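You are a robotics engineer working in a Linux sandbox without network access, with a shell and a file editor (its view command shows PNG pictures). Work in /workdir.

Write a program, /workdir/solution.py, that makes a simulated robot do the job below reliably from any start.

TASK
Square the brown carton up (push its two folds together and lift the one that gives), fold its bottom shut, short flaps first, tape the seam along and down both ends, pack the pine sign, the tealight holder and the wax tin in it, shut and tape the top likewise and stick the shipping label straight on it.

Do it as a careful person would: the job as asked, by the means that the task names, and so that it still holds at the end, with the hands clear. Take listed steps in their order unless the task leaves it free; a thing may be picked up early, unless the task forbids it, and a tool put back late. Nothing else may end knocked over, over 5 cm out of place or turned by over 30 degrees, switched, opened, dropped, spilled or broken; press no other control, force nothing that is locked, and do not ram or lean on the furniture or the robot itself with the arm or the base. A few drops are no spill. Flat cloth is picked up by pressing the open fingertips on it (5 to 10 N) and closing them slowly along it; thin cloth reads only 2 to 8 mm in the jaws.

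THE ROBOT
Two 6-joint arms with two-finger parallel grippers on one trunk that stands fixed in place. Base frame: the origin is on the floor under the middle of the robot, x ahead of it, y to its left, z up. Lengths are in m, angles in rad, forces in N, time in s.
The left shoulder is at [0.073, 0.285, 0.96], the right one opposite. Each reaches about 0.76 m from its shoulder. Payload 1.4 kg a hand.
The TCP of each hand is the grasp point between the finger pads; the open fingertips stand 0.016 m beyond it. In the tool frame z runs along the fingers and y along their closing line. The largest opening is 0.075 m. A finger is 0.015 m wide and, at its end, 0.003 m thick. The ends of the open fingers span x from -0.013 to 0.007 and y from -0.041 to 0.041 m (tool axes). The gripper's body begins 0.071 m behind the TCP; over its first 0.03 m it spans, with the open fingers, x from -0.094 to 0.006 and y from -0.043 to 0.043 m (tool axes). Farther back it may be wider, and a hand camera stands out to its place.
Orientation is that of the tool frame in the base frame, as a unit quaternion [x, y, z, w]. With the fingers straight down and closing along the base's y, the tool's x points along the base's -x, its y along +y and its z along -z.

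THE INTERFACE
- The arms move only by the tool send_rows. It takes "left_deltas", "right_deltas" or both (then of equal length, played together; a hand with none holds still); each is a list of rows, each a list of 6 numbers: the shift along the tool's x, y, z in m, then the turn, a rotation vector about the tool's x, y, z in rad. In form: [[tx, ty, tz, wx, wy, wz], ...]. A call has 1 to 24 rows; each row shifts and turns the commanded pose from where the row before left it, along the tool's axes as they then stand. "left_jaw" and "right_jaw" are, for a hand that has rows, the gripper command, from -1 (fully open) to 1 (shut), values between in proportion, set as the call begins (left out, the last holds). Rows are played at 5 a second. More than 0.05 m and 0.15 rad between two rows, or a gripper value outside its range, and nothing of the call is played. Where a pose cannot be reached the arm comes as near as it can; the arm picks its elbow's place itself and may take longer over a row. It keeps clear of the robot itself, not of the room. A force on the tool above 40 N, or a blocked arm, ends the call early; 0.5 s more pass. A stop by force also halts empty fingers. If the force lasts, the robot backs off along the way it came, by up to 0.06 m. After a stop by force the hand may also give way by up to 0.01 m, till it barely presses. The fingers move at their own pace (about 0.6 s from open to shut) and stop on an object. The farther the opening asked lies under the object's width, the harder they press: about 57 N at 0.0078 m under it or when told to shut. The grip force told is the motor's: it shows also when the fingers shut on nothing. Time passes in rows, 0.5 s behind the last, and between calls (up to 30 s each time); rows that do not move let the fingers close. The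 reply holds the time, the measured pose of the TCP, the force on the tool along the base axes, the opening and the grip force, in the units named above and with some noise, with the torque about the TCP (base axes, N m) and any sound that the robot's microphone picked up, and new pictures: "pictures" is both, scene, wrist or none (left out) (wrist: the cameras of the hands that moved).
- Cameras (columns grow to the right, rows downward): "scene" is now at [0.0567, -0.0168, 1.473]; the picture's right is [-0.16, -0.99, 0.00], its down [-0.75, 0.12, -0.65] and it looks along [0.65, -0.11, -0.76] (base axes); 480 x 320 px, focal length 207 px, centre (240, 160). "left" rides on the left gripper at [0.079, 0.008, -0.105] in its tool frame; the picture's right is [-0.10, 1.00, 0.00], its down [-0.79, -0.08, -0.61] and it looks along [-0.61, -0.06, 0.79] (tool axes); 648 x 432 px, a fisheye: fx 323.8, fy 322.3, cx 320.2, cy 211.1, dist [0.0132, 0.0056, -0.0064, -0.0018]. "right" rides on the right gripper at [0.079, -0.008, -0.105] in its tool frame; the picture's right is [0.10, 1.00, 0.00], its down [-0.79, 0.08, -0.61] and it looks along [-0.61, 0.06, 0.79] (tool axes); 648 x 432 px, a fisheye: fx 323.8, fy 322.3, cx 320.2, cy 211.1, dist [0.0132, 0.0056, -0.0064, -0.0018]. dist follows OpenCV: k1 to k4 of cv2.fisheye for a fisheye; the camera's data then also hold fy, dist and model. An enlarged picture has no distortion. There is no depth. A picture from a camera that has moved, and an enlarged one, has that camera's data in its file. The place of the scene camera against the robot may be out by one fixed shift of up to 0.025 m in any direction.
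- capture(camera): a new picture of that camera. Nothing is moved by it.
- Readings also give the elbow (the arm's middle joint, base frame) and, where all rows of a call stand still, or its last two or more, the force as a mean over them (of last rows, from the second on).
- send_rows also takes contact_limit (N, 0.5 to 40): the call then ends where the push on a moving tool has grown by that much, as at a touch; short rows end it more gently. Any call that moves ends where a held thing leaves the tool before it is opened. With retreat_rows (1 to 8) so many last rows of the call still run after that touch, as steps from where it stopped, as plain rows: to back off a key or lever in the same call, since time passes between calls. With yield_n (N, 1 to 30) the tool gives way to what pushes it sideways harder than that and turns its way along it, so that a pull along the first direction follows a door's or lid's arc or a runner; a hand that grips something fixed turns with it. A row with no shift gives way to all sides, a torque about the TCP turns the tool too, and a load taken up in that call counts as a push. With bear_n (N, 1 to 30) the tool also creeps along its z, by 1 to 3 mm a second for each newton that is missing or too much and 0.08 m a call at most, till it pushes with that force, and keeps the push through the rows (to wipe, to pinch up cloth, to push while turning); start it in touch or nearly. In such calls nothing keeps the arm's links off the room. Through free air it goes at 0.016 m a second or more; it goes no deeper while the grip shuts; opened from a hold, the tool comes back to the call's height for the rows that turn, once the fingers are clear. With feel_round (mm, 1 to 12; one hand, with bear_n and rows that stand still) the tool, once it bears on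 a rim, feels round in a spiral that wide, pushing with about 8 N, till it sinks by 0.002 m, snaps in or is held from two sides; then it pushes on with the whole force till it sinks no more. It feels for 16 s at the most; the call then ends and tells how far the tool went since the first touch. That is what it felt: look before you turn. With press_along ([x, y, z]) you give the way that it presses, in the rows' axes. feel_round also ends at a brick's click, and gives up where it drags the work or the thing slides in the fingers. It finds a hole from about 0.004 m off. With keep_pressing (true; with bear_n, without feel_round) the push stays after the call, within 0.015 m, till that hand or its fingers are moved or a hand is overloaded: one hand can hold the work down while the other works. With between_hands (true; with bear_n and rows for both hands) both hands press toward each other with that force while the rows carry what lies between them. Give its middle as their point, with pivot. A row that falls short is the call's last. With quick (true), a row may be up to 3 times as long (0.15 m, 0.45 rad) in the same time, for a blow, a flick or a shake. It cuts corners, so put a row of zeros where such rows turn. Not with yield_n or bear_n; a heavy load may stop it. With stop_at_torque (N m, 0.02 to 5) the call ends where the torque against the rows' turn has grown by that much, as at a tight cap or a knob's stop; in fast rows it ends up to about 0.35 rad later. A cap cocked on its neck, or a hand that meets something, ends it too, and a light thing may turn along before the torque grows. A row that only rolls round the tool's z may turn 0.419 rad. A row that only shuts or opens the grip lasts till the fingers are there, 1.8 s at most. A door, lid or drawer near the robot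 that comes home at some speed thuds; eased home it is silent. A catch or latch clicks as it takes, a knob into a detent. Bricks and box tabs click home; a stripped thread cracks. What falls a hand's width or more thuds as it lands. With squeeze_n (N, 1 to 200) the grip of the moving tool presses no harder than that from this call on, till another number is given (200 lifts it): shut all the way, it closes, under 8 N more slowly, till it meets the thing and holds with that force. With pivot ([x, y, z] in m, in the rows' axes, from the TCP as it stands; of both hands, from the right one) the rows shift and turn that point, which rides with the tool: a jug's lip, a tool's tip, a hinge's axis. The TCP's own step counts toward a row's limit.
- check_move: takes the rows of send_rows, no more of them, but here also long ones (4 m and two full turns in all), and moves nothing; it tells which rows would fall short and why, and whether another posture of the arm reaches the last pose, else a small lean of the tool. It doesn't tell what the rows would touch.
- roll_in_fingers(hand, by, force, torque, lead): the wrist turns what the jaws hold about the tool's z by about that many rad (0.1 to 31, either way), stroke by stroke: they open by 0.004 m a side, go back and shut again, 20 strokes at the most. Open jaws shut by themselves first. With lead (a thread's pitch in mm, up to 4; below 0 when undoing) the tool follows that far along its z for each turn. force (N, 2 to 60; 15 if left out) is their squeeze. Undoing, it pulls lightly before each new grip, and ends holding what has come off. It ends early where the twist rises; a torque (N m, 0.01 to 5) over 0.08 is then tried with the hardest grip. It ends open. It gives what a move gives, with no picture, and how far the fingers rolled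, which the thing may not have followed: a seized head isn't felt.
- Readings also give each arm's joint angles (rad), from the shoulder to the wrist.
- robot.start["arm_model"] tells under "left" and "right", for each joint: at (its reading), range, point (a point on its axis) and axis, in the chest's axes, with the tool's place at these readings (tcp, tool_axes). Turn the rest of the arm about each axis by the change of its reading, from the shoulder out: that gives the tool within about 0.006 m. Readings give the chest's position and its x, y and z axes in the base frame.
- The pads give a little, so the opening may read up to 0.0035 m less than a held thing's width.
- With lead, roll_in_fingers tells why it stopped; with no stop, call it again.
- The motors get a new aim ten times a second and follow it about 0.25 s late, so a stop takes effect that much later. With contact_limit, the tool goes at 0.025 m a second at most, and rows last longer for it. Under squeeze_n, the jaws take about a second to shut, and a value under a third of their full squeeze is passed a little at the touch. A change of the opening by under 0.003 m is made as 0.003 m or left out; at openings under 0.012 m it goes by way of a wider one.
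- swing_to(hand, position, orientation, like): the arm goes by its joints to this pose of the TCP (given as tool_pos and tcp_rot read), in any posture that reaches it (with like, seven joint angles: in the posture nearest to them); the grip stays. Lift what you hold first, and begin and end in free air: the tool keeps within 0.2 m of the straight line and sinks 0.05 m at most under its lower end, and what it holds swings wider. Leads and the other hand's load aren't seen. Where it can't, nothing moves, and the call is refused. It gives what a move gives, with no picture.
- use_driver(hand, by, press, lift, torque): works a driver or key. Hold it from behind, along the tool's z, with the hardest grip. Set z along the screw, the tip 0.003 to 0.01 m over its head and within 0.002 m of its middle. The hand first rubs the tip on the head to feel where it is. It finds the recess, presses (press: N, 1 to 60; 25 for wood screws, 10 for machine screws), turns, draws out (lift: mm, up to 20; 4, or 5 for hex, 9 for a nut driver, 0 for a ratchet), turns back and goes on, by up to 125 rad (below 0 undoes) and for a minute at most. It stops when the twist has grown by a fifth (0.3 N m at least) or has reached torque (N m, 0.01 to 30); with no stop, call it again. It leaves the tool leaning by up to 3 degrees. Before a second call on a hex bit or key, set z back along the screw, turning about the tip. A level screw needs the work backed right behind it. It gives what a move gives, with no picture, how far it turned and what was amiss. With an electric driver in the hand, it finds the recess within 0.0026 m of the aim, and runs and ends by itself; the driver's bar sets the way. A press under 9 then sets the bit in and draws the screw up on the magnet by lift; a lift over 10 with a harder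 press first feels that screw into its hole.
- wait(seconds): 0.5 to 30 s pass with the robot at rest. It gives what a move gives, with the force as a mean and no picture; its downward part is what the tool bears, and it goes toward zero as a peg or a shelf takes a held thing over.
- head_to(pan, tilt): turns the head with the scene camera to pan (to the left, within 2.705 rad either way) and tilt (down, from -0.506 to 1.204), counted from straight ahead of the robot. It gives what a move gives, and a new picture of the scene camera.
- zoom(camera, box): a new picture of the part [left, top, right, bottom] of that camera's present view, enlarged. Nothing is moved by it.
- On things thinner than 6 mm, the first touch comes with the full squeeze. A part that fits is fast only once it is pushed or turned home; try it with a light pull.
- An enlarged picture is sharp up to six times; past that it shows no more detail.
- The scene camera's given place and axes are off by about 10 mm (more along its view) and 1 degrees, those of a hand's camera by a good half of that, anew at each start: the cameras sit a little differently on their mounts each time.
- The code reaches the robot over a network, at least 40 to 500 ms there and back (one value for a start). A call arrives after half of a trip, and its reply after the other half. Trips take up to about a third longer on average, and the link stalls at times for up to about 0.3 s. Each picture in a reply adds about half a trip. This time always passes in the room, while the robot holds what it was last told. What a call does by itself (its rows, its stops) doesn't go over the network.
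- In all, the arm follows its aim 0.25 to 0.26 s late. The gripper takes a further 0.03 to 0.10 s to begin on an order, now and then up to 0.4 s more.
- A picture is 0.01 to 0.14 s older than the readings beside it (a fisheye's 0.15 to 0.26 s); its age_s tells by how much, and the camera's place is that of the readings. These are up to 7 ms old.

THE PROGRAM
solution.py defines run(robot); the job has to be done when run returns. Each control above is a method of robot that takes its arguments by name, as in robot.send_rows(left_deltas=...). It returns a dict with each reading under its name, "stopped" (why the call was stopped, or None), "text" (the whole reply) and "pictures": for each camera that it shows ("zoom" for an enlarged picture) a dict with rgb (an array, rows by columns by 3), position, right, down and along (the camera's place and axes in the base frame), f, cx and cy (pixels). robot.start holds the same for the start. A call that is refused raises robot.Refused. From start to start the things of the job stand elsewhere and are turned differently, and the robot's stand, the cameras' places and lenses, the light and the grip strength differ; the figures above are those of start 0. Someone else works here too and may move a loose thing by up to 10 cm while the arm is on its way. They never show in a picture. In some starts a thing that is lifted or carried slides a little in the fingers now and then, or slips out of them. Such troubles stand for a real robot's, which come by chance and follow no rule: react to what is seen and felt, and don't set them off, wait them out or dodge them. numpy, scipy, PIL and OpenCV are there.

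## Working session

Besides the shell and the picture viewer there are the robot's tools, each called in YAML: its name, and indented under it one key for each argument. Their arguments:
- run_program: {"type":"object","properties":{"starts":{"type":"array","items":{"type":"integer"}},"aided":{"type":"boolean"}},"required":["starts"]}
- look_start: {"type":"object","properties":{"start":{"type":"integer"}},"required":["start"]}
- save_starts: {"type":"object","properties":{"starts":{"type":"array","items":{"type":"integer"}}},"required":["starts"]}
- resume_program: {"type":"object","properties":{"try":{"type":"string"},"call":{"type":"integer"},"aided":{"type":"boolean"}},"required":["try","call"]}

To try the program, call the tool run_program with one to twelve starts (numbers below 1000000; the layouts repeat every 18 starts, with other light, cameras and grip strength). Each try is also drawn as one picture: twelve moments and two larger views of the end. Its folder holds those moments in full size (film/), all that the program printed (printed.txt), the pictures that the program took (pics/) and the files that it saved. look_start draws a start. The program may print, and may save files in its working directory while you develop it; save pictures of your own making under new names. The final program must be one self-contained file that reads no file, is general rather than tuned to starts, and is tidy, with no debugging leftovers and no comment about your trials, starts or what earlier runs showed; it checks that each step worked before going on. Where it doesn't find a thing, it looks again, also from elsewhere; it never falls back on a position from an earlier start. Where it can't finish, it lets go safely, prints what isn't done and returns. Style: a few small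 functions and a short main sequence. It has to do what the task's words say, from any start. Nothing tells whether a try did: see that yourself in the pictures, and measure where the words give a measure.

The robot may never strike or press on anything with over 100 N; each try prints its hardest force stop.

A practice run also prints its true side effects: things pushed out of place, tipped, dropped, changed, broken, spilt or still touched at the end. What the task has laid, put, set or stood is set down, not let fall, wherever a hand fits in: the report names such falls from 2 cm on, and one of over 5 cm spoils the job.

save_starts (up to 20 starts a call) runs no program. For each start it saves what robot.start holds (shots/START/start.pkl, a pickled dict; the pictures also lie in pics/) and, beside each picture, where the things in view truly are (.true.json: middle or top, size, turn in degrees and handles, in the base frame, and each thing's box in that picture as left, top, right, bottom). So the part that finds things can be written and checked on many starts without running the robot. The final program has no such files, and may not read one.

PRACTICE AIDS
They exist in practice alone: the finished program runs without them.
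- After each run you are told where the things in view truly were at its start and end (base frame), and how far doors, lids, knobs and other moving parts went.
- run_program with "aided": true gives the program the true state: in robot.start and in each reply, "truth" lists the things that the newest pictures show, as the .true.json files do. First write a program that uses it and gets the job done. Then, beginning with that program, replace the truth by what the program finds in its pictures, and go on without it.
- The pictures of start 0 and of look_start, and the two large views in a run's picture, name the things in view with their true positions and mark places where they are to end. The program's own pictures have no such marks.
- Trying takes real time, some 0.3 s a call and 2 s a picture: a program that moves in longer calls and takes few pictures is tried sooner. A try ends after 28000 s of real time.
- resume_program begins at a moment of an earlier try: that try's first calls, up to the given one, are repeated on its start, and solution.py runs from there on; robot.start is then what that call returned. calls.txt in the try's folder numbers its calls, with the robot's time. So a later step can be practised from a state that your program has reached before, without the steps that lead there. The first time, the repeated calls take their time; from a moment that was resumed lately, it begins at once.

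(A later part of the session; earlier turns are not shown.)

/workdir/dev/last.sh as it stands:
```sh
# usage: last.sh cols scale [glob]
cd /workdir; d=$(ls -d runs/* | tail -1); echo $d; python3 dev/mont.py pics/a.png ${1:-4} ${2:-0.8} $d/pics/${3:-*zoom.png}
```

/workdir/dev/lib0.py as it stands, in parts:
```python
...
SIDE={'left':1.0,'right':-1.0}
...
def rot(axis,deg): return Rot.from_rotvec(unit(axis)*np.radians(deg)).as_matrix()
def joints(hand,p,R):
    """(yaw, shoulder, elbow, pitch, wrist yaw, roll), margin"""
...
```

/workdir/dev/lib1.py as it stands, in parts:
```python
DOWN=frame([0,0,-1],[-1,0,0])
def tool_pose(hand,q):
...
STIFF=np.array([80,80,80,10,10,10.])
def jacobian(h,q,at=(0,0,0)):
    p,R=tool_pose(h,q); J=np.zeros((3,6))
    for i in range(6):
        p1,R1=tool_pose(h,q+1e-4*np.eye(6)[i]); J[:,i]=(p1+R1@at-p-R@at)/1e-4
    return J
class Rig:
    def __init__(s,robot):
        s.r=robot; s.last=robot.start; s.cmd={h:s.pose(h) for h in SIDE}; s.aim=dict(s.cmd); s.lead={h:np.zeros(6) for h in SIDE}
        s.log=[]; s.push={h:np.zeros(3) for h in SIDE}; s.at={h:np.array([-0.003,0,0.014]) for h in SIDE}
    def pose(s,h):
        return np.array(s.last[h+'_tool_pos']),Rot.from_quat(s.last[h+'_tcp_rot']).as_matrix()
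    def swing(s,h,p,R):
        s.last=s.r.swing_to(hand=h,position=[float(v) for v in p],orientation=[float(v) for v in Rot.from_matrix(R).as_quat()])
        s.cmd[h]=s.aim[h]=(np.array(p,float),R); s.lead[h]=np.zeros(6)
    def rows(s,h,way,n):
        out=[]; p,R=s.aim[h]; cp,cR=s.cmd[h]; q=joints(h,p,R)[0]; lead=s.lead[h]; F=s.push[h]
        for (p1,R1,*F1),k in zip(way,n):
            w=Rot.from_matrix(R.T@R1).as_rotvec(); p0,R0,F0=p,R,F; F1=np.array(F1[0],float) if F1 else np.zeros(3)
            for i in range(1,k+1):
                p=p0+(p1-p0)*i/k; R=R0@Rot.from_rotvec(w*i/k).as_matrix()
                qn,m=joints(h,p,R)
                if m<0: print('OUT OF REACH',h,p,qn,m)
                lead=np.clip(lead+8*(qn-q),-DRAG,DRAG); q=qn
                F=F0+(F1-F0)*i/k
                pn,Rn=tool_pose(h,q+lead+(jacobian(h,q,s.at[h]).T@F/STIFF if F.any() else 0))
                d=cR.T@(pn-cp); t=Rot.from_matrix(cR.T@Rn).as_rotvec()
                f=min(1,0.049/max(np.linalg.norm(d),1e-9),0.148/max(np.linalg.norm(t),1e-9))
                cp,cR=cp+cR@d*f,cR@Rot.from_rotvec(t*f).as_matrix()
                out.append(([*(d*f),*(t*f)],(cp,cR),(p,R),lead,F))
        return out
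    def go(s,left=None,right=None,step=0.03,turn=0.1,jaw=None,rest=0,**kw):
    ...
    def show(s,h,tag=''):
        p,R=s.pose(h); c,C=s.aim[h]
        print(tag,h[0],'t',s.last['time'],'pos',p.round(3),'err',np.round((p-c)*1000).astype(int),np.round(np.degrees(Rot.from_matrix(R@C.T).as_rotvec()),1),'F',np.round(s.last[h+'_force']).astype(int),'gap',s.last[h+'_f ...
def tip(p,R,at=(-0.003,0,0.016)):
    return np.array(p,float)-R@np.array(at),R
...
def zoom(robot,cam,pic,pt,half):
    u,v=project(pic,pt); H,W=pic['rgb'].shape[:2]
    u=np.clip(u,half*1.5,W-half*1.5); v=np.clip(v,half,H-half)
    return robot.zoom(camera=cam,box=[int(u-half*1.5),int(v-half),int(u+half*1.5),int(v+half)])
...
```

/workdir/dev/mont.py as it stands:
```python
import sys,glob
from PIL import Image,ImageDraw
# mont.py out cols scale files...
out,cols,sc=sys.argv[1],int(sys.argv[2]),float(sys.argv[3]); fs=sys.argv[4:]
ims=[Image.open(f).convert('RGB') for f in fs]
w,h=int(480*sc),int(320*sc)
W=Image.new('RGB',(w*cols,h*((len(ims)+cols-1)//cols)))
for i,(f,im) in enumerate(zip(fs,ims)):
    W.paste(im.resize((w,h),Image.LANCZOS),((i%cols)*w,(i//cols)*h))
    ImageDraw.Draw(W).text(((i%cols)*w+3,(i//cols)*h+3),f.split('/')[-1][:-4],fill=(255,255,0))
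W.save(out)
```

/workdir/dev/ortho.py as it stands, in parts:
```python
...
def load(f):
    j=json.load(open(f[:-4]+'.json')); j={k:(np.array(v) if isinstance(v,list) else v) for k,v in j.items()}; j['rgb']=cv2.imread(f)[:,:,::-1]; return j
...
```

```bash
cd /workdir; cat > dev/e10.py <<'EOF'
UP=np.array([0,0,1.])
def heading(deg): return np.array([np.cos(np.radians(deg)),np.sin(np.radians(deg)),0])
def gun_tcp(roller,G,beta,rev,L):
    n,t,a=G[:,0],-G[:,1],G[:,2]; b=np.radians(beta)
    z=np.cos(b)*n-np.sin(b)*a; y=t if rev else -t
    return roller-L*n-0.0335*t+0.002*z,np.column_stack([np.cross(y,z),y,z])
def upright(T,gam):
    g=np.radians(gam); n=-np.cos(g)*UP-np.sin(g)*T; t=np.cos(g)*T-np.sin(g)*UP
    return np.column_stack([n,-t,np.cross(t,n)])
def run(robot):
    g=Rig(robot)
    pic=robot.head_to(pan=0.2,tilt=1.0)['pictures']['scene']
    def look(pt=[0.42,0.2,0.82],half=80):
        r=zoom(robot,'scene',pic,pt,half)
        th={t['name']:t for t in r['truth']}
        print('  ',{k:{a:b for a,b in v.items() if a in('centre','yaw','tilt','foot_top_z','size')} for k,v in th.items() if 'tape' in k})
        return th
    def gun():
        t=look()['red tape gun']; G=rot(UP,t['yaw']); return np.array(t['centre'])+G@[0.1415,-0.0505,0],G
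    g.swing('left',[0.33,0.36,0.97],DOWN)
    o,G=gun()
    nat=lambda o,G,h=0: gun_tcp(o+h*UP,G,75,False,0.215)
    rev=lambda o,G,h=0: gun_tcp(o+h*UP,G,75,True,0.195)
    g.go(left=[nat(o,G,0.08),nat(o,G)],jaw=-0.5,rest=2); g.show('left')
    g.go(left=nat(o,G),jaw=1,rest=5); g.show('left'); look()
    g.go(left=nat(o,G,0.035),step=0.01,rest=3); g.show('left'); look()
    roll=o+G@[-0.1105,0.058,0]; G2=rot(UP,-78); o2=roll+[-0.095,0.0,0]-G2@[-0.1105,0.058,0]
    G1=rot(UP,-20); o1=roll+[-0.08,-0.02,0]-G1@[-0.1105,0.058,0]
    g.go(left=[nat(o1,G1,0.035),nat(o2,G2,0.035)],step=0.02,rest=2); g.show('left'); look()
    g.go(left=nat(o2,G2,-0.003),step=0.006,rest=2); g.show('left')
    g.go(left=nat(o2,G2),jaw=-0.5,rest=4); g.go(left=nat(o2,G2,0.1)); o,G=gun()
    g.swing('left',*rev(o,G,0.1))
    g.go(left=rev(o,G),step=0.015,rest=2); g.show('left')
    g.go(left=rev(o,G),jaw=1,rest=5); g.show('left'); look()
    g.go(left=rev(o,G,0.15),step=0.02,rest=3); g.show('left'); look()
    T=heading(75)
    U=lambda p,gam=10: gun_tcp(np.array(p),upright(T,gam),75,True,0.195)
    print(joints('left',*g.aim['left']),joints('left',*U([0.42,-0.1,0.85])))
    g.swing('left',*U([0.42,-0.05,0.85])); g.go(left=U([0.42,-0.05,0.85]),rest=3); g.show('left'); look([0.4,0,0.9],110)
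EOF
cat dev/lib0.py dev/lib1.py dev/e10.py > solution.py
```

```text
(no output)
```

run_program:
  starts: [1]
  aided: true

```text
start 1: the program ran to its end; ended at 31 s after 23 calls; force stops 0; side effects: tape gun is still touched; picture: runs/019_start1/film.png
truly, at the start (base frame, m): pine sign middle [0.591, -0.479, 0.764], turned -143.0 degrees; brown carton inside top [0.385, 0.045, 0.818], turned -90.0 degrees; tealight holder middle [0.481, -0.409, 0.775], turned -149.0 degrees; wax tin middle [0.562, -0.354, 0.769], turned -145.0 degrees; shipping label middle [0.505, 0.407, 0.83], turned -90.0 degrees; brown carton left bottom flap middle [0.345, 0.075, 0.748], turned to 0.0 degrees (shut 90.0, open 0.0); brown carton front bottom flap middle [0.341, 0.045, 0.742], turned to 0.0 degrees (shut 90.0, open 0.0); brown carton left wall middle [0.43, 0.075, 0.748], turned to 2.0 degrees (shut 90.0, open 0.0); red tape gun middle [0.434, 0.267, 0.784], turned 0.0 degrees; brown carton left top flap middle [0.515, 0.075, 0.748], turned to 0.0 degrees (shut 90.0, open 0.0); brown carton back bottom flap middle [0.341, -0.105, 0.751], turned to 0.0 degrees (shut 90.0, open 0.0); brown carton front top flap middle [0.519, 0.045, 0.742], turned to 0.0 degrees (shut 90.0, open 0.0); brown carton back wall middle [0.43, -0.105, 0.751], turned to 178.0 degrees (shut 90.0, open 0.0); brown carton right bottom flap middle [0.345, -0.135, 0.744], turned to -0.0 degrees (shut 90.0, open 0.0); black work board middle [0.44, 0.335, 0.747], turned -90.0 degrees; brown carton right wall middle [0.43, -0.135, 0.744], turned to 2.0 degrees (shut 90.0, open 0.0)
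truly, at the end (base frame, m): pine sign middle [0.591, -0.479, 0.764], turned -143.0 degrees; brown carton inside top [0.385, 0.045, 0.819], turned -90.0 degrees; tealight holder middle [0.481, -0.409, 0.775], turned -149.0 degrees; wax tin middle [0.562, -0.354, 0.769], turned -145.0 degrees; shipping label middle [0.505, 0.407, 0.83], turned -90.0 degrees; red tape gun middle [0.401, -0.062, 0.945], turned 178.0 degrees; brown carton back wall middle [0.43, -0.105, 0.751], turned to 178.0 degrees (shut 90.0, open 0.0); brown carton back bottom flap middle [0.341, -0.105, 0.751], turned to 0.0 degrees (shut 90.0, open 0.0); brown carton right wall middle [0.43, -0.135, 0.744], turned to 2.0 degrees (shut 90.0, open 0.0); brown carton back top flap middle [0.519, -0.105, 0.751], turned to 0.0 degrees (shut 90.0, open 0.0); brown carton right bottom flap middle [0.345, -0.135, 0.744], turned to -0.0 degrees (shut 90.0, open 0.0); brown carton left wall middle [0.43, 0.075, 0.748], turned to 2.0 degrees (shut 90.0, open 0.0); brown carton front bottom flap middle [0.341, 0.045, 0.742], turned to -0.0 degrees (shut 90.0, open 0.0); brown carton left bottom flap middle [0.345, 0.075, 0.748], turned to 0.4 degrees (shut 90.0, open 0.0); brown carton front top flap middle [0.519, 0.045, 0.742], turned to 0.0 degrees (shut 90.0, open 0.0); brown carton left top flap middle [0.515, 0.075, 0.748], turned to 0.0 degrees (shut 90.0, open 0.0)
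truly, parts that move: brown carton left bottom flap turns from 90 (shut) to 0 (open) degrees: 0 at the start, 0 to 0.4 on the way, 0.4 at the end; brown carton front bottom flap turns from 90 (shut) to 0 (open) degrees: 0 at the start, 0 to 0 on the way, -0 at the end; brown carton left wall turns from 90 (shut) to 0 (open) degrees: 2 at the start, 2 to 2 on the way, 2 at the end; brown carton left top flap turns from 90 (shut) to 0 (open) degrees: 0 at the start, 0 to 0 on the way, 0 at the end; brown carton back bottom flap turns from 90 (shut) to 0 (open) degrees: 0 at the start, 0 to 0 on the way, 0 at the end; brown carton front top flap turns from 90 (shut) to 0 (open) degrees: 0 at the start, 0 to 0 on the way, 0 at the end; brown carton back wall turns from 90 (shut) to 0 (open) degrees: 178 at the start, 178 to 178 on the way, 178 at the end; brown carton right bottom flap turns from 90 (shut) to 0 (open) degrees: -0 at the start, -0 to -0 on the way, -0 at the end
   {'red tape gun': {'centre': [0.434, 0.267, 0.784], 'size': [0.307, 0.125, 0.058], 'yaw': 0.0, 'tilt': 0, 'foot_top_z': [0.755, 0.813]}}
 l t 5.3 pos [0.358 0.249 0.781] err [-3 -1 -1] [-0.2  0.3 -0. ] F [0 1 3] gap 0.056
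 l t 7.3 pos [0.359 0.248 0.781] err [-2 -2 -1] [-0.2  0.1 -0. ] F [2 2 5] gap 0.0218
   {'red tape gun': {'centre': [0.434, 0.268, 0.784], 'size': [0.307, 0.125, 0.058], 'yaw': -1.0, 'tilt': 0, 'foot_top_z': [0.755, 0.813]}}
 l t 9.3 pos [0.34  0.252 0.803] err [-21   2 -14] [0.7 5.2 0.1] F [  0   0 -10] gap 0.0218
   {'red tape gun': {'centre': [0.414, 0.271, 0.798], 'size': [0.307, 0.125, 0.058], 'yaw': 0.0, 'tilt': 5, 'foot_top_z': [0.754, 0.842]}}
 l t 13.5 pos [0.315 0.376 0.813] err [-9  4 -4] [2.1 2.2 0.1] F [-7 -4 -4] gap 0.0218
   {'red tape gun': {'centre': [0.349, 0.301, 0.816], 'size': [0.307, 0.125, 0.058], 'yaw': -78.0, 'tilt': 2, 'foot_top_z': [0.783, 0.848]}}
 l t 16.0 pos [0.318 0.376 0.781] err [-7  5  2] [ 1.7  1.5 -0.1] F [-1 -1  7] gap 0.0218
   {'red tape gun': {'centre': [0.348, 0.3, 0.784], 'size': [0.307, 0.125, 0.058], 'yaw': -79.0, 'tilt': 0, 'foot_top_z': [0.755, 0.813]}}
 l t 23.1 pos [0.32  0.347 0.782] err [-1 -2  0] [-0.2 -0.1 -0.5] F [ 0 -2  4] gap 0.0558
 l t 25.2 pos [0.321 0.347 0.782] err [ 0 -1  0] [-0.2 -0.3 -0.5] F [0 1 5] gap 0.0218
   {'red tape gun': {'centre': [0.349, 0.3, 0.784], 'size': [0.307, 0.125, 0.058], 'yaw': -79.0, 'tilt': 0, 'foot_top_z': [0.755, 0.813]}}
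 l t 28.1 pos [0.317 0.352 0.922] err [ -4   3 -10] [ 1.6  2.  -0.7] F [ 0 -1 -8] gap 0.0218
   {'red tape gun': {'centre': [0.345, 0.306, 0.918], 'size': [0.307, 0.125, 0.058], 'yaw': -80.0, 'tilt': 3, 'foot_top_z': [0.881, 0.955]}}
(array([ 0.4966,  0.0819,  2.0026,  1.1373, -0.2495, -1.2561]), np.float64(0.3986969134279874)) (array([-1.0017,  0.2921,  1.7478, -0.139 ,  0.6663, -0.3893]), np.float64(0.8697393923299254))
 l t 31.2 pos [ 0.412 -0.049  1.003] err [-10   1 -44] [ 6.4  5.7 -2. ] F [ 4 -7 -3] gap 0.0218
   {'red tape gun': {'centre': [0.401, -0.062, 0.945], 'size': [0.307, 0.125, 0.058], 'yaw': 178.0, 'tilt': 80, 'foot_top_z': [0.786, 1.104]}}
```

```bash
cd /workdir; dev/last.sh 4 0.9
```

```text
runs/019_start1
```

View /workdir/pics/a.png

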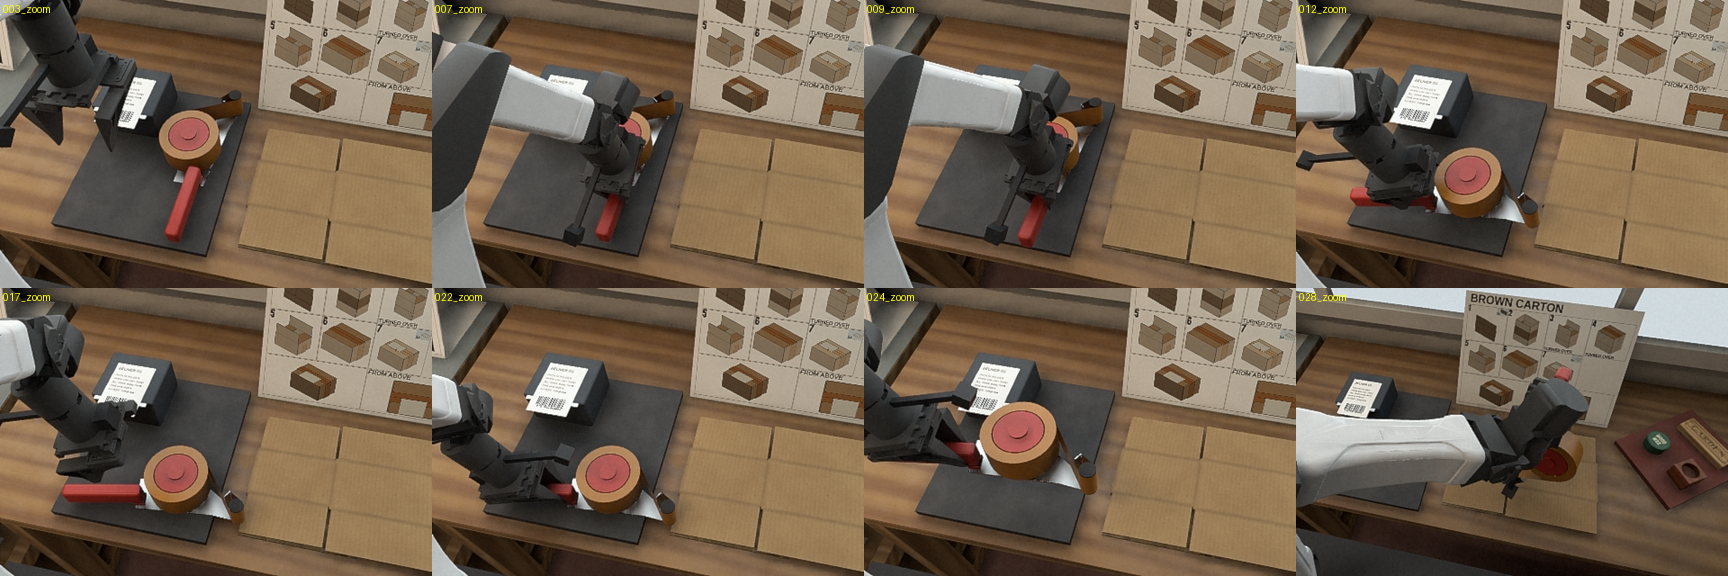

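```bash
cd /workdir; python3 - <<'EOF'
s=open('dev/lib1.py').read()
s=s.replace("s.log=[];","s.log=[]; s.load={h:None for h in SIDE};")
s=s.replace("pn,Rn=tool_pose(h,q+lead+(jacobian(h,q,s.at[h]).T@F/STIFF if F.any() else 0))","pn,Rn=tool_pose(h,q+lead+(jacobian(h,q,s.at[h]).T@F/STIFF if F.any() else 0)+(jacobian(h,q,s.load[h][1])[2]*s.load[h][0]/STIFF if s.load[h] else 0))")
s+='''
UP=np.array([0,0,1.])
def heading(deg): return np.array([np.cos(np.radians(deg)),np.sin(np.radians(deg)),0])
def gun_tcp(roller,G,beta,rev,L):
    n,t,a=G[:,0],-G[:,1],G[:,2]; b=np.radians(beta)
    z=np.cos(b)*n-np.sin(b)*a; y=t if rev else -t
    return roller-L*n-0.0335*t+0.002*z,np.column_stack([np.cross(y,z),y,z])
def upright(T,gam):
    g=np.radians(gam); n=-np.cos(g)*UP-np.sin(g)*T; t=np.cos(g)*T-np.sin(g)*UP
    return np.column_stack([n,-t,np.cross(t,n)])
'''
open('dev/lib1.py','w').write(s)
EOF
tail -4 runs/019_start1/calls.txt | cut -c1-200
cat > dev/e11.py <<'EOF'
def run(robot):
    g=Rig(robot)
    T=heading(80)
    U=lambda p,gam=10: gun_tcp(np.array(p),upright(T,gam),75,True,0.195)
    p,R=gun_tcp(np.zeros(3),np.eye(3),75,True,0.195)
    g.at['left']=R.T@(-p); g.load['left']=(4.5,R.T@(np.array([-0.125,0.045,0])-p))
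    g.swing('left',*U([0.43,-0.05,0.85]))
    g.go(left=U([0.43,-0.06,0.85]),rest=3); g.show('left')
    RR=rot(UP,90)@rot([0,1,0],-15)@DOWN
    g.swing('right',*tip([0.43,-0.195,0.82],RR))
    g.go(right=(*tip([0.43,-0.195,0.752],RR),-8*UP),rest=2,step=0.015); g.show('right')
    def look(tag):
        r=robot.capture(camera='right'); g.show('left',tag)
        print('  ',[{a:b for a,b in v.items() if a in('name','centre','yaw','tilt','foot_top_z','size')} for v in r['truth'] if 'tape' in v['name']])
    P=np.array([0.43,-0.09,0.762])
    g.go(left=U(P+0.02*UP),rest=2); look('above')
    g.go(left=(*U(P),-4*UP),step=0.005,rest=2); look('down')
    for d in (0.03,0.08,0.13):
        g.go(left=(*U(P+d*T),-4*UP),step=0.008,rest=2); look(d)
    g.go(left=U(P+0.13*T+0.03*UP),step=0.008,rest=2); look('up')
    g.go(left=U(P+0.17*T+0.02*UP),step=0.008,rest=2); look('on')
    for gam in (-10,-25,-40):
        g.go(left=U(P+0.175*T+0.02*UP,gam),step=0.008,turn=0.05,rest=2); look(gam)
    g.go(left=U(P+0.20*T+0.04*UP,-40),step=0.008,rest=2); look('away')
    g.go(left=U(P+0.20*T+0.08*UP,0),step=0.008,rest=2); look('away')
EOF
cat dev/lib0.py dev/lib1.py dev/e11.py > solution.py
```

```text
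20 28.1 s zoom
21 29.8 s swing_to
22 31.2 s send_rows
23 31.2 s zoom
```

resume_program:
  try: "019_start1"
  call: 22
  aided: true

```text
start 1: the program ran to its end; ended at 66 s after 28 calls; force stops 0; side effects: tape gun is still touched; order carton back is still touched; picture: runs/020_start1/film.png
truly, at the start (base frame, m): pine sign middle [0.591, -0.479, 0.764], turned -143.0 degrees; brown carton inside top [0.385, 0.045, 0.818], turned -90.0 degrees; tealight holder middle [0.481, -0.409, 0.775], turned -149.0 degrees; wax tin middle [0.562, -0.354, 0.769], turned -145.0 degrees; shipping label middle [0.505, 0.407, 0.83], turned -90.0 degrees; brown carton left bottom flap middle [0.345, 0.075, 0.748], turned to 0.0 degrees (shut 90.0, open 0.0); brown carton front bottom flap middle [0.341, 0.045, 0.742], turned to 0.0 degrees (shut 90.0, open 0.0); brown carton left wall middle [0.43, 0.075, 0.748], turned to 2.0 degrees (shut 90.0, open 0.0); red tape gun middle [0.434, 0.267, 0.784], turned 0.0 degrees; brown carton left top flap middle [0.515, 0.075, 0.748], turned to 0.0 degrees (shut 90.0, open 0.0); brown carton back bottom flap middle [0.341, -0.105, 0.751], turned to 0.0 degrees (shut 90.0, open 0.0); brown carton front top flap middle [0.519, 0.045, 0.742], turned to 0.0 degrees (shut 90.0, open 0.0); brown carton back wall middle [0.43, -0.105, 0.751], turned to 178.0 degrees (shut 90.0, open 0.0); brown carton right bottom flap middle [0.345, -0.135, 0.744], turned to -0.0 degrees (shut 90.0, open 0.0); black work board middle [0.44, 0.335, 0.747], turned -90.0 degrees; brown carton right wall middle [0.43, -0.135, 0.744], turned to 2.0 degrees (shut 90.0, open 0.0)
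truly, at the end (base frame, m): pine sign middle [0.591, -0.479, 0.764], turned -143.0 degrees; brown carton inside top [0.386, 0.042, 0.822], turned -90.0 degrees; tealight holder middle [0.481, -0.409, 0.775], turned -149.0 degrees; wax tin middle [0.562, -0.354, 0.769], turned -145.0 degrees; shipping label middle [0.505, 0.407, 0.83], turned -90.0 degrees; red tape gun middle [0.454, 0.06, 0.978], turned 158.0 degrees; brown carton right wall middle [0.43, -0.135, 0.742], turned to 2.0 degrees (shut 90.0, open 0.0); brown carton right bottom flap middle [0.345, -0.135, 0.742], turned to 0.0 degrees (shut 90.0, open 0.0); brown carton back wall middle [0.43, -0.105, 0.749], turned to 178.0 degrees (shut 90.0, open 0.0); brown carton back bottom flap middle [0.341, -0.105, 0.749], turned to 0.0 degrees (shut 90.0, open 0.0); brown carton right top flap middle [0.515, -0.135, 0.742], turned to 0.1 degrees (shut 90.0, open 0.0); brown carton back top flap middle [0.519, -0.106, 0.749], turned to 0.0 degrees (shut 90.0, open 0.0); red work board middle [0.551, -0.422, 0.747], turned -145.0 degrees; brown carton front bottom flap middle [0.341, 0.045, 0.745], turned to -0.0 degrees (shut 90.0, open 0.0); brown carton left wall middle [0.43, 0.075, 0.753], turned to 2.0 degrees (shut 90.0, open 0.0); brown carton left top flap middle [0.515, 0.074, 0.753], turned to 0.0 degrees (shut 90.0, open 0.0)
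truly, parts that move: brown carton left bottom flap turns from 90 (shut) to 0 (open) degrees: 0 at the start, 0 to 0.4 on the way, 0.4 at the end; brown carton front bottom flap turns from 90 (shut) to 0 (open) degrees: 0 at the start, 0 to 0 on the way, -0 at the end; brown carton left wall turns from 90 (shut) to 0 (open) degrees: 2 at the start, 2 to 2 on the way, 2 at the end; brown carton left top flap turns from 90 (shut) to 0 (open) degrees: 0 at the start, 0 to 0 on the way, 0 at the end; brown carton back bottom flap turns from 90 (shut) to 0 (open) degrees: 0 at the start, 0 to 0 on the way, 0 at the end; brown carton front top flap turns from 90 (shut) to 0 (open) degrees: 0 at the start, 0 to 0 on the way, -0 at the end; brown carton back wall turns from 90 (shut) to 0 (open) degrees: 178 at the start, 178 to 178 on the way, 178 at the end; brown carton right bottom flap turns from 90 (shut) to 0 (open) degrees: -0 at the start, -0 to -0 on the way, 0 at the end
aw': -119.0, 'tilt': 86, 'foot_top_z': [0.792, 1.118]}]
0.03 l t 41.9 pos [ 0.442 -0.055  0.965] err [4 5 6] [-0.7 -1.2  1.2] F [ 2 -3  0] gap 0.0218
   [{'name': 'red tape gun', 'centre': [0.436, -0.069, 0.913], 'size': [0.307, 0.125, 0.058], 'yaw': -150.0, 'tilt': 81, 'foot_top_z': [0.749, 1.076]}]
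0.08 l t 44.4 pos [ 0.448 -0.018  0.966] err [ 2 -7  7] [-2.2 -0.8 -0.6] F [ 4 -8 -1] gap 0.0218
   [{'name': 'red tape gun', 'centre': [0.438, -0.036, 0.914], 'size': [0.307, 0.125, 0.058], 'yaw': -148.0, 'tilt': 80, 'foot_top_z': [0.75, 1.079]}]
0.13 l t 47.0 pos [0.457 0.034 0.966] err [ 3 -5  6] [-1.7 -0.9 -0.1] F [ 6 -6  0] gap 0.0218
   [{'name': 'red tape gun', 'centre': [0.448, 0.016, 0.915], 'size': [0.307, 0.125, 0.058], 'yaw': -148.0, 'tilt': 80, 'foot_top_z': [0.75, 1.079]}]
up l t 48.9 pos [0.456 0.038 0.987] err [ 1 -1 -2] [ 0.1 -0.2 -0.2] F [  1  -1 -10] gap 0.0218
   [{'name': 'red tape gun', 'centre': [0.444, 0.02, 0.933], 'size': [0.307, 0.125, 0.058], 'yaw': -157.0, 'tilt': 79, 'foot_top_z': [0.77, 1.096]}]
on l t 51.1 pos [0.464 0.077 0.978] err [ 3 -1 -1] [-0.1  0.2  0.2] F [ 7 -6 -5] gap 0.0218
   [{'name': 'red tape gun', 'centre': [0.453, 0.059, 0.925], 'size': [0.307, 0.125, 0.058], 'yaw': -156.0, 'tilt': 79, 'foot_top_z': [0.761, 1.088]}]
-10 l t 53.7 pos [0.45  0.017 0.971] err [-1  0  3] [-0.5 -0.5 -0.2] F [-6  8 -5] gap 0.0218
   [{'name': 'red tape gun', 'centre': [0.445, 0.016, 0.914], 'size': [0.307, 0.125, 0.058], 'yaw': 120.0, 'tilt': 80, 'foot_top_z': [0.748, 1.08]}]
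-25 l t 56.2 pos [ 0.442 -0.028  0.948] err [-1  1  4] [-0.3 -0.3  0.1] F [-4  9 -3] gap 0.0218
   [{'name': 'red tape gun', 'centre': [0.442, -0.016, 0.891], 'size': [0.307, 0.125, 0.058], 'yaw': 101.0, 'tilt': 80, 'foot_top_z': [0.724, 1.059]}]
-40 l t 58.6 pos [ 0.436 -0.065  0.916] err [0 1 6] [-0.4 -0.3  0.1] F [-5 10 -1] gap 0.0218
   [{'name': 'red tape gun', 'centre': [0.44, -0.041, 0.863], 'size': [0.307, 0.125, 0.058], 'yaw': 94.0, 'tilt': 82, 'foot_top_z': [0.705, 1.02]}]
away l t 60.7 pos [ 0.44  -0.044  0.924] err [ 0 -2 -6] [0.2 0.1 0.1] F [  4 -10  -8] gap 0.0218
   [{'name': 'red tape gun', 'centre': [0.441, -0.022, 0.869], 'size': [0.307, 0.125, 0.058], 'yaw': 94.0, 'tilt': 81, 'foot_top_z': [0.712, 1.026]}]
away l t 65.7 pos [0.463 0.072 1.034] err [ 2 -2 -2] [-0.  -0.4  0.2] F [ 6 -5 -5] gap 0.0218
   [{'name': 'red tape gun', 'centre': [0.454, 0.06, 0.978], 'size': [0.307, 0.125, 0.058], 'yaw': 158.0, 'tilt': 79, 'foot_top_z': [0.82, 1.136]}]
```

```bash
cd /workdir; dev/last.sh 4 0.95 '*_right.png'
```

```text
runs/020_start1
```

View /workdir/pics/a.png

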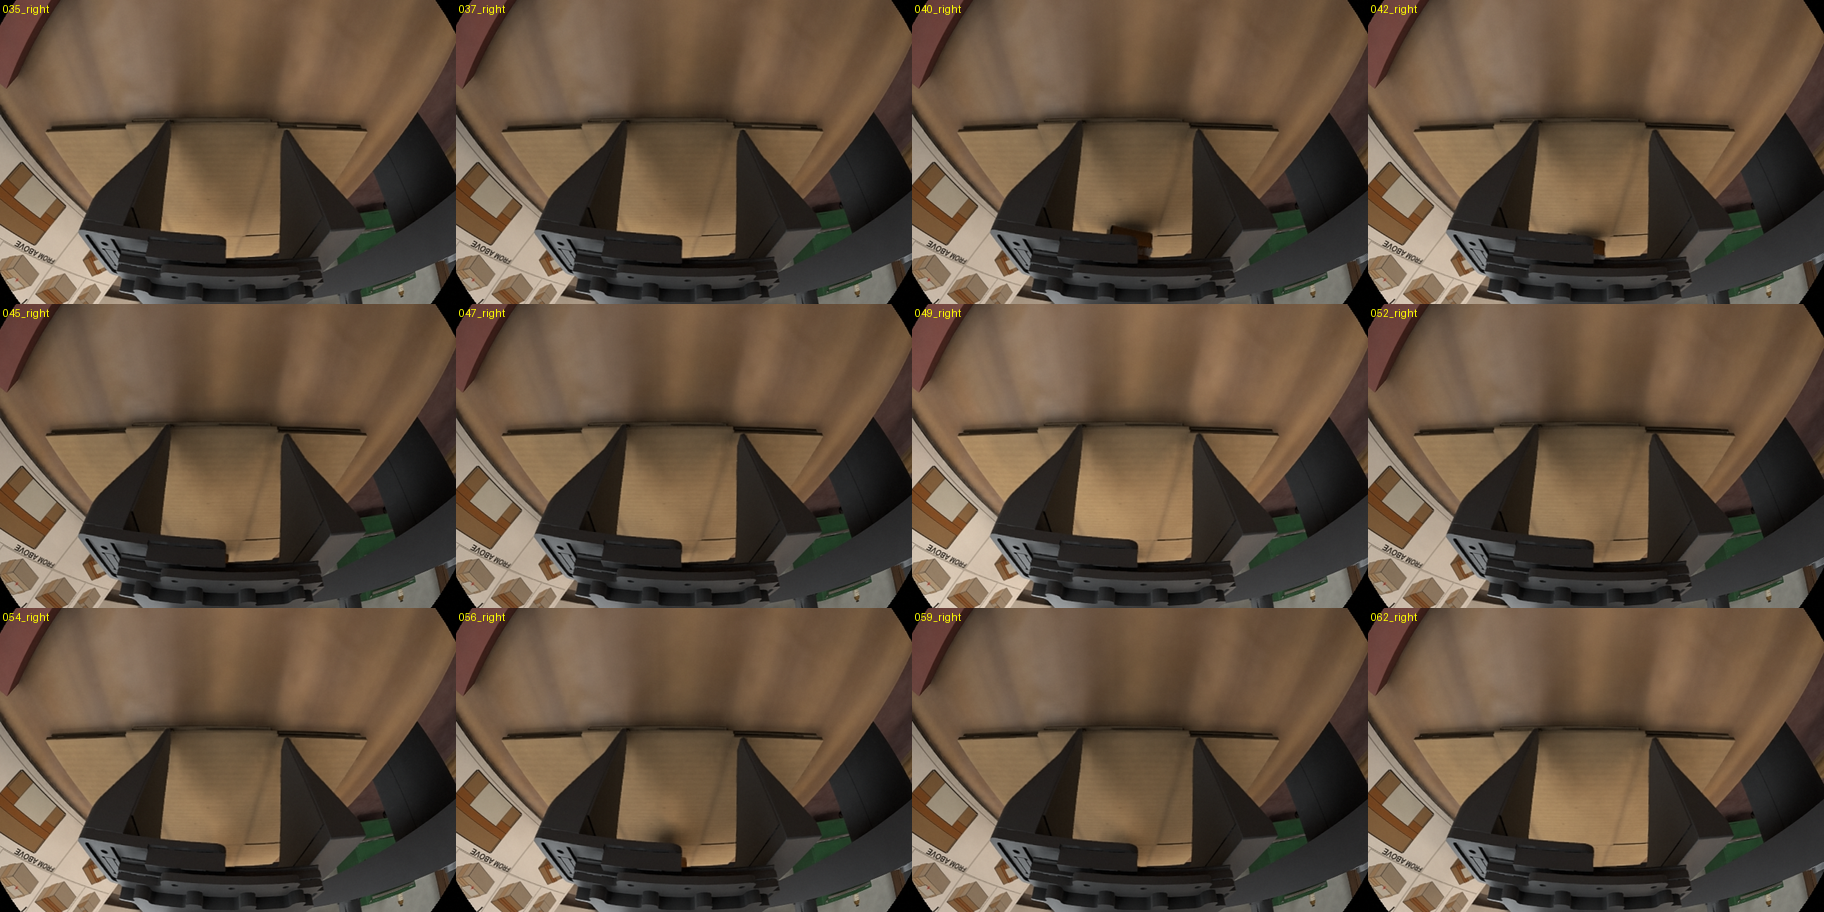

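```bash
cd /workdir; cat >> dev/lib1.py <<'EOF'
def gun_true(t,G0):
    from scipy.optimize import least_squares
    c=np.array(t['centre']); d=np.array(t['handles'][0])-c
    def f(w):
        G=Rot.from_rotvec(w).as_matrix()@G0; n=G[:,0]
        return [*((G@[-0.0935,-0.017,0]-d)/0.0005),(np.degrees(np.arccos(G[2,2]))-t['tilt'])/0.3,*(0.02*w),((np.degrees(np.arctan2(n[1],n[0]))-t['yaw']+180)%360-180)/0.5]
    G=Rot.from_rotvec(least_squares(f,np.zeros(3)).x).as_matrix()@G0
    return c+G@[0.1415,-0.0505,0],G
EOF
cat > dev/e11.py <<'EOF'
def run(robot):
    g=Rig(robot)
    T=heading(80)
    p,R=gun_tcp(np.zeros(3),np.eye(3),75,True,0.195); grip=[p,R]
    U=lambda p,gam=10: (np.array(p)+upright(T,gam)@grip[0],upright(T,gam)@grip[1])
    g.at['left']=R.T@(-p); g.load['left']=(4.5,R.T@(np.array([-0.125,0.045,0])-p))
    g.swing('left',*U([0.43,-0.05,0.85]))
    g.go(left=U([0.43,-0.06,0.82]),rest=3); g.show('left')
    RR=rot(UP,90)@rot([0,1,0],-35)@DOWN
    g.swing('right',*tip([0.43,-0.15,0.82],RR))
    g.go(right=(*tip([0.43,-0.15,0.752],RR),-8*UP),rest=2,step=0.015); g.show('right')
    def look(tag):
        r=robot.capture(camera='right'); p,R=g.pose('left')
        t=[v for v in r['truth'] if 'tape' in v['name']]
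        if not t: t=[v for v in robot.capture(camera='scene')['truth'] if 'tape' in v['name']]
        o,G=gun_true(t[0],R@grip[1].T)
        print(tag,'roller',o.round(3),'axis',G[:,2].round(2),'n',G[:,0].round(2),'F',g.last['left_force'],[v['name'] for v in t])
        return G.T@(p-o),G.T@R
    grip[:]=look('calib'); print(grip)
    P=np.array([0.43,-0.07,0.762])
    g.go(left=U(P+0.02*UP),rest=2); look('above')
    g.go(left=(*U(P),-5*UP),step=0.005,rest=4); look('down')
    for d in (0.03,0.08,0.13):
        g.go(left=(*U(P+d*T),-5*UP),step=0.006,rest=2); look(d)
    g.go(left=U(P+0.13*T+0.03*UP),step=0.008,rest=2); look('up')
    g.go(left=U(P+0.17*T+0.02*UP),step=0.008,rest=2); look('on')
    for gam in (-10,-25,-40):
        g.go(left=U(P+0.175*T+0.02*UP,gam),step=0.008,turn=0.05,rest=2); look(gam)
    g.go(left=U(P+0.20*T+0.04*UP,-40),step=0.008,rest=2); look('away')
    g.go(left=U(P+0.23*T+0.10*UP,20),step=0.015,rest=2); look('away')
    pic=robot.head_to(pan=0,tilt=1.0)['pictures']['scene']; zoom(robot,'scene',pic,[0.43,0.0,0.76],50)
EOF
cat dev/lib0.py dev/lib1.py dev/e11.py > solution.py
```

```text
(no output)
```

resume_program:
  try: "019_start1"
  call: 22
  aided: true

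```text
start 1: the program ran to its end; ended at 68 s after 31 calls; force stops 0; side effects: tape gun is still touched; order carton back is still touched; picture: runs/021_start1/film.png
truly, at the start (base frame, m): pine sign middle [0.591, -0.479, 0.764], turned -143.0 degrees; brown carton inside top [0.385, 0.045, 0.818], turned -90.0 degrees; tealight holder middle [0.481, -0.409, 0.775], turned -149.0 degrees; wax tin middle [0.562, -0.354, 0.769], turned -145.0 degrees; shipping label middle [0.505, 0.407, 0.83], turned -90.0 degrees; brown carton left bottom flap middle [0.345, 0.075, 0.748], turned to 0.0 degrees (shut 90.0, open 0.0); brown carton front bottom flap middle [0.341, 0.045, 0.742], turned to 0.0 degrees (shut 90.0, open 0.0); brown carton left wall middle [0.43, 0.075, 0.748], turned to 2.0 degrees (shut 90.0, open 0.0); red tape gun middle [0.434, 0.267, 0.784], turned 0.0 degrees; brown carton left top flap middle [0.515, 0.075, 0.748], turned to 0.0 degrees (shut 90.0, open 0.0); brown carton back bottom flap middle [0.341, -0.105, 0.751], turned to 0.0 degrees (shut 90.0, open 0.0); brown carton front top flap middle [0.519, 0.045, 0.742], turned to 0.0 degrees (shut 90.0, open 0.0); brown carton back wall middle [0.43, -0.105, 0.751], turned to 178.0 degrees (shut 90.0, open 0.0); brown carton right bottom flap middle [0.345, -0.135, 0.744], turned to -0.0 degrees (shut 90.0, open 0.0); black work board middle [0.44, 0.335, 0.747], turned -90.0 degrees; brown carton right wall middle [0.43, -0.135, 0.744], turned to 2.0 degrees (shut 90.0, open 0.0)
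truly, at the end (base frame, m): brown carton middle [0.43, 0.045, 0.745], turned -90.0 degrees; pine sign middle [0.591, -0.479, 0.764], turned -143.0 degrees; brown carton inside top [0.386, 0.042, 0.822], turned -90.0 degrees; tealight holder middle [0.481, -0.409, 0.775], turned -149.0 degrees; shipping label middle [0.505, 0.407, 0.83], turned -90.0 degrees; brown carton right wall middle [0.43, -0.135, 0.742], turned to 2.0 degrees (shut 90.0, open 0.0); red tape gun middle [0.462, 0.155, 1.013], turned -117.0 degrees; brown carton back wall middle [0.43, -0.105, 0.749], turned to 178.0 degrees (shut 90.0, open 0.0); brown carton right bottom flap middle [0.345, -0.135, 0.742], turned to 0.0 degrees (shut 90.0, open 0.0); brown carton back bottom flap middle [0.341, -0.105, 0.749], turned to 0.0 degrees (shut 90.0, open 0.0); brown carton right top flap middle [0.515, -0.135, 0.742], turned to 0.1 degrees (shut 90.0, open 0.0); brown carton back top flap middle [0.519, -0.105, 0.749], turned to 0.0 degrees (shut 90.0, open 0.0); brown carton front bottom flap middle [0.341, 0.045, 0.745], turned to -0.0 degrees (shut 90.0, open 0.0); brown carton front top flap middle [0.519, 0.045, 0.745], turned to -0.0 degrees (shut 90.0, open 0.0); brown carton left wall middle [0.43, 0.075, 0.753], turned to 2.0 degrees (shut 90.0, open 0.0); brown carton left bottom flap middle [0.345, 0.075, 0.753], turned to 0.3 degrees (shut 90.0, open 0.0)
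truly, parts that move: brown carton left bottom flap turns from 90 (shut) to 0 (open) degrees: 0 at the start, 0 to 0.4 on the way, 0.3 at the end; brown carton front bottom flap turns from 90 (shut) to 0 (open) degrees: 0 at the start, 0 to 0 on the way, -0 at the end; brown carton left wall turns from 90 (shut) to 0 (open) degrees: 2 at the start, 2 to 2 on the way, 2 at the end; brown carton left top flap turns from 90 (shut) to 0 (open) degrees: 0 at the start, 0 to 0 on the way, 0 at the end; brown carton back bottom flap turns from 90 (shut) to 0 (open) degrees: 0 at the start, 0 to 0 on the way, 0 at the end; brown carton front top flap turns from 90 (shut) to 0 (open) degrees: 0 at the start, 0 to 0 on the way, -0 at the end; brown carton back wall turns from 90 (shut) to 0 (open) degrees: 178 at the start, 178 to 178 on the way, 178 at the end; brown carton right bottom flap turns from 90 (shut) to 0 (open) degrees: -0 at the start, -0 to -0 on the way, 0 at the end
 l t 33.5 pos [ 0.431 -0.058  1.02 ] err [-1  2  3] [-0.4 -0.1  0. ] F [ 0  3 -2] gap 0.0218
 r t 36.9 pos [ 0.414 -0.172  0.766] err [-16 -11   3] [-2.5  4.1 -1. ] F [-3 -3 18] gap 0.0744
calib roller [ 0.435 -0.031  0.815] axis [-0.99  0.15  0.03] n [-0.05 -0.1  -0.99] F [-0.1, 0.5, -0.9] ['red tape gun']
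[array([-0.1993,  0.0415,  0.0044]), array([[ 0.9733,  0.0622,  0.2208],
       [ 0.0615, -0.9981,  0.01  ],
       [ 0.221 ,  0.0039, -0.9753]])]
above roller [ 0.444 -0.058  0.804] axis [-0.98  0.18 -0.04] n [ 0.   -0.18 -0.98] F [-1.2, 5.8, 7.1] ['red tape gun']
down roller [ 0.437 -0.058  0.8  ] axis [-0.99  0.12  0.01] n [-0.04 -0.2  -0.98] F [-3.8, 8.7, 10.9] ['red tape gun']
0.03 roller [ 0.421 -0.038  0.766] axis [-0.98  0.16  0.09] n [-0.11 -0.18 -0.98] F [3.4, -6.9, -0.5] ['red tape gun']
0.08 roller [ 0.423 -0.005  0.767] axis [-0.97  0.23  0.09] n [-0.13 -0.2  -0.97] F [3.9, -7.3, -0.2] ['red tape gun']
0.13 roller [0.434 0.049 0.767] axis [-0.97  0.23  0.09] n [-0.13 -0.19 -0.97] F [4.3, -6.4, -0.9] ['red tape gun']
up roller [0.429 0.055 0.791] axis [-0.97  0.22  0.11] n [-0.15 -0.17 -0.97] F [-0.5, -1.7, -10.1] ['red tape gun']
on roller [0.437 0.092 0.783] axis [-0.97  0.22  0.11] n [-0.15 -0.18 -0.97] F [7.5, -5.4, -4.8] ['red tape gun']
-10 roller [0.442 0.097 0.786] axis [-0.98  0.17  0.09] n [-0.06  0.17 -0.98] F [-5.1, 7.3, -4.1] ['red tape gun']
-25 roller [0.444 0.096 0.78 ] axis [-0.98  0.16  0.09] n [-0.01  0.41 -0.91] F [-4.4, 7.7, -2.7] ['red tape gun']
-40 roller [0.448 0.096 0.781] axis [-0.99  0.14  0.07] n [ 0.04  0.63 -0.77] F [-3.5, 8.9, -0.9] ['red tape gun']
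away roller [0.45  0.118 0.792] axis [-0.98  0.15  0.09] n [ 0.03  0.64 -0.77] F [3.6, -7.7, -8.6] ['red tape gun']
away roller [0.445 0.151 0.864] axis [-0.97  0.21  0.11] n [-0.18 -0.36 -0.92] F [1.2, -0.7, -10.5] ['red tape gun']
```

```bash
cd /workdir; d=$(ls -d runs/* | tail -1); python3 dev/mont.py pics/a.png 4 0.9 $(ls $d/pics/*_right.png | sed -n '3,5p;7,8p;11,12p') $(ls $d/pics/*zoom.png | tail -1)
```

```text
(no output)
```

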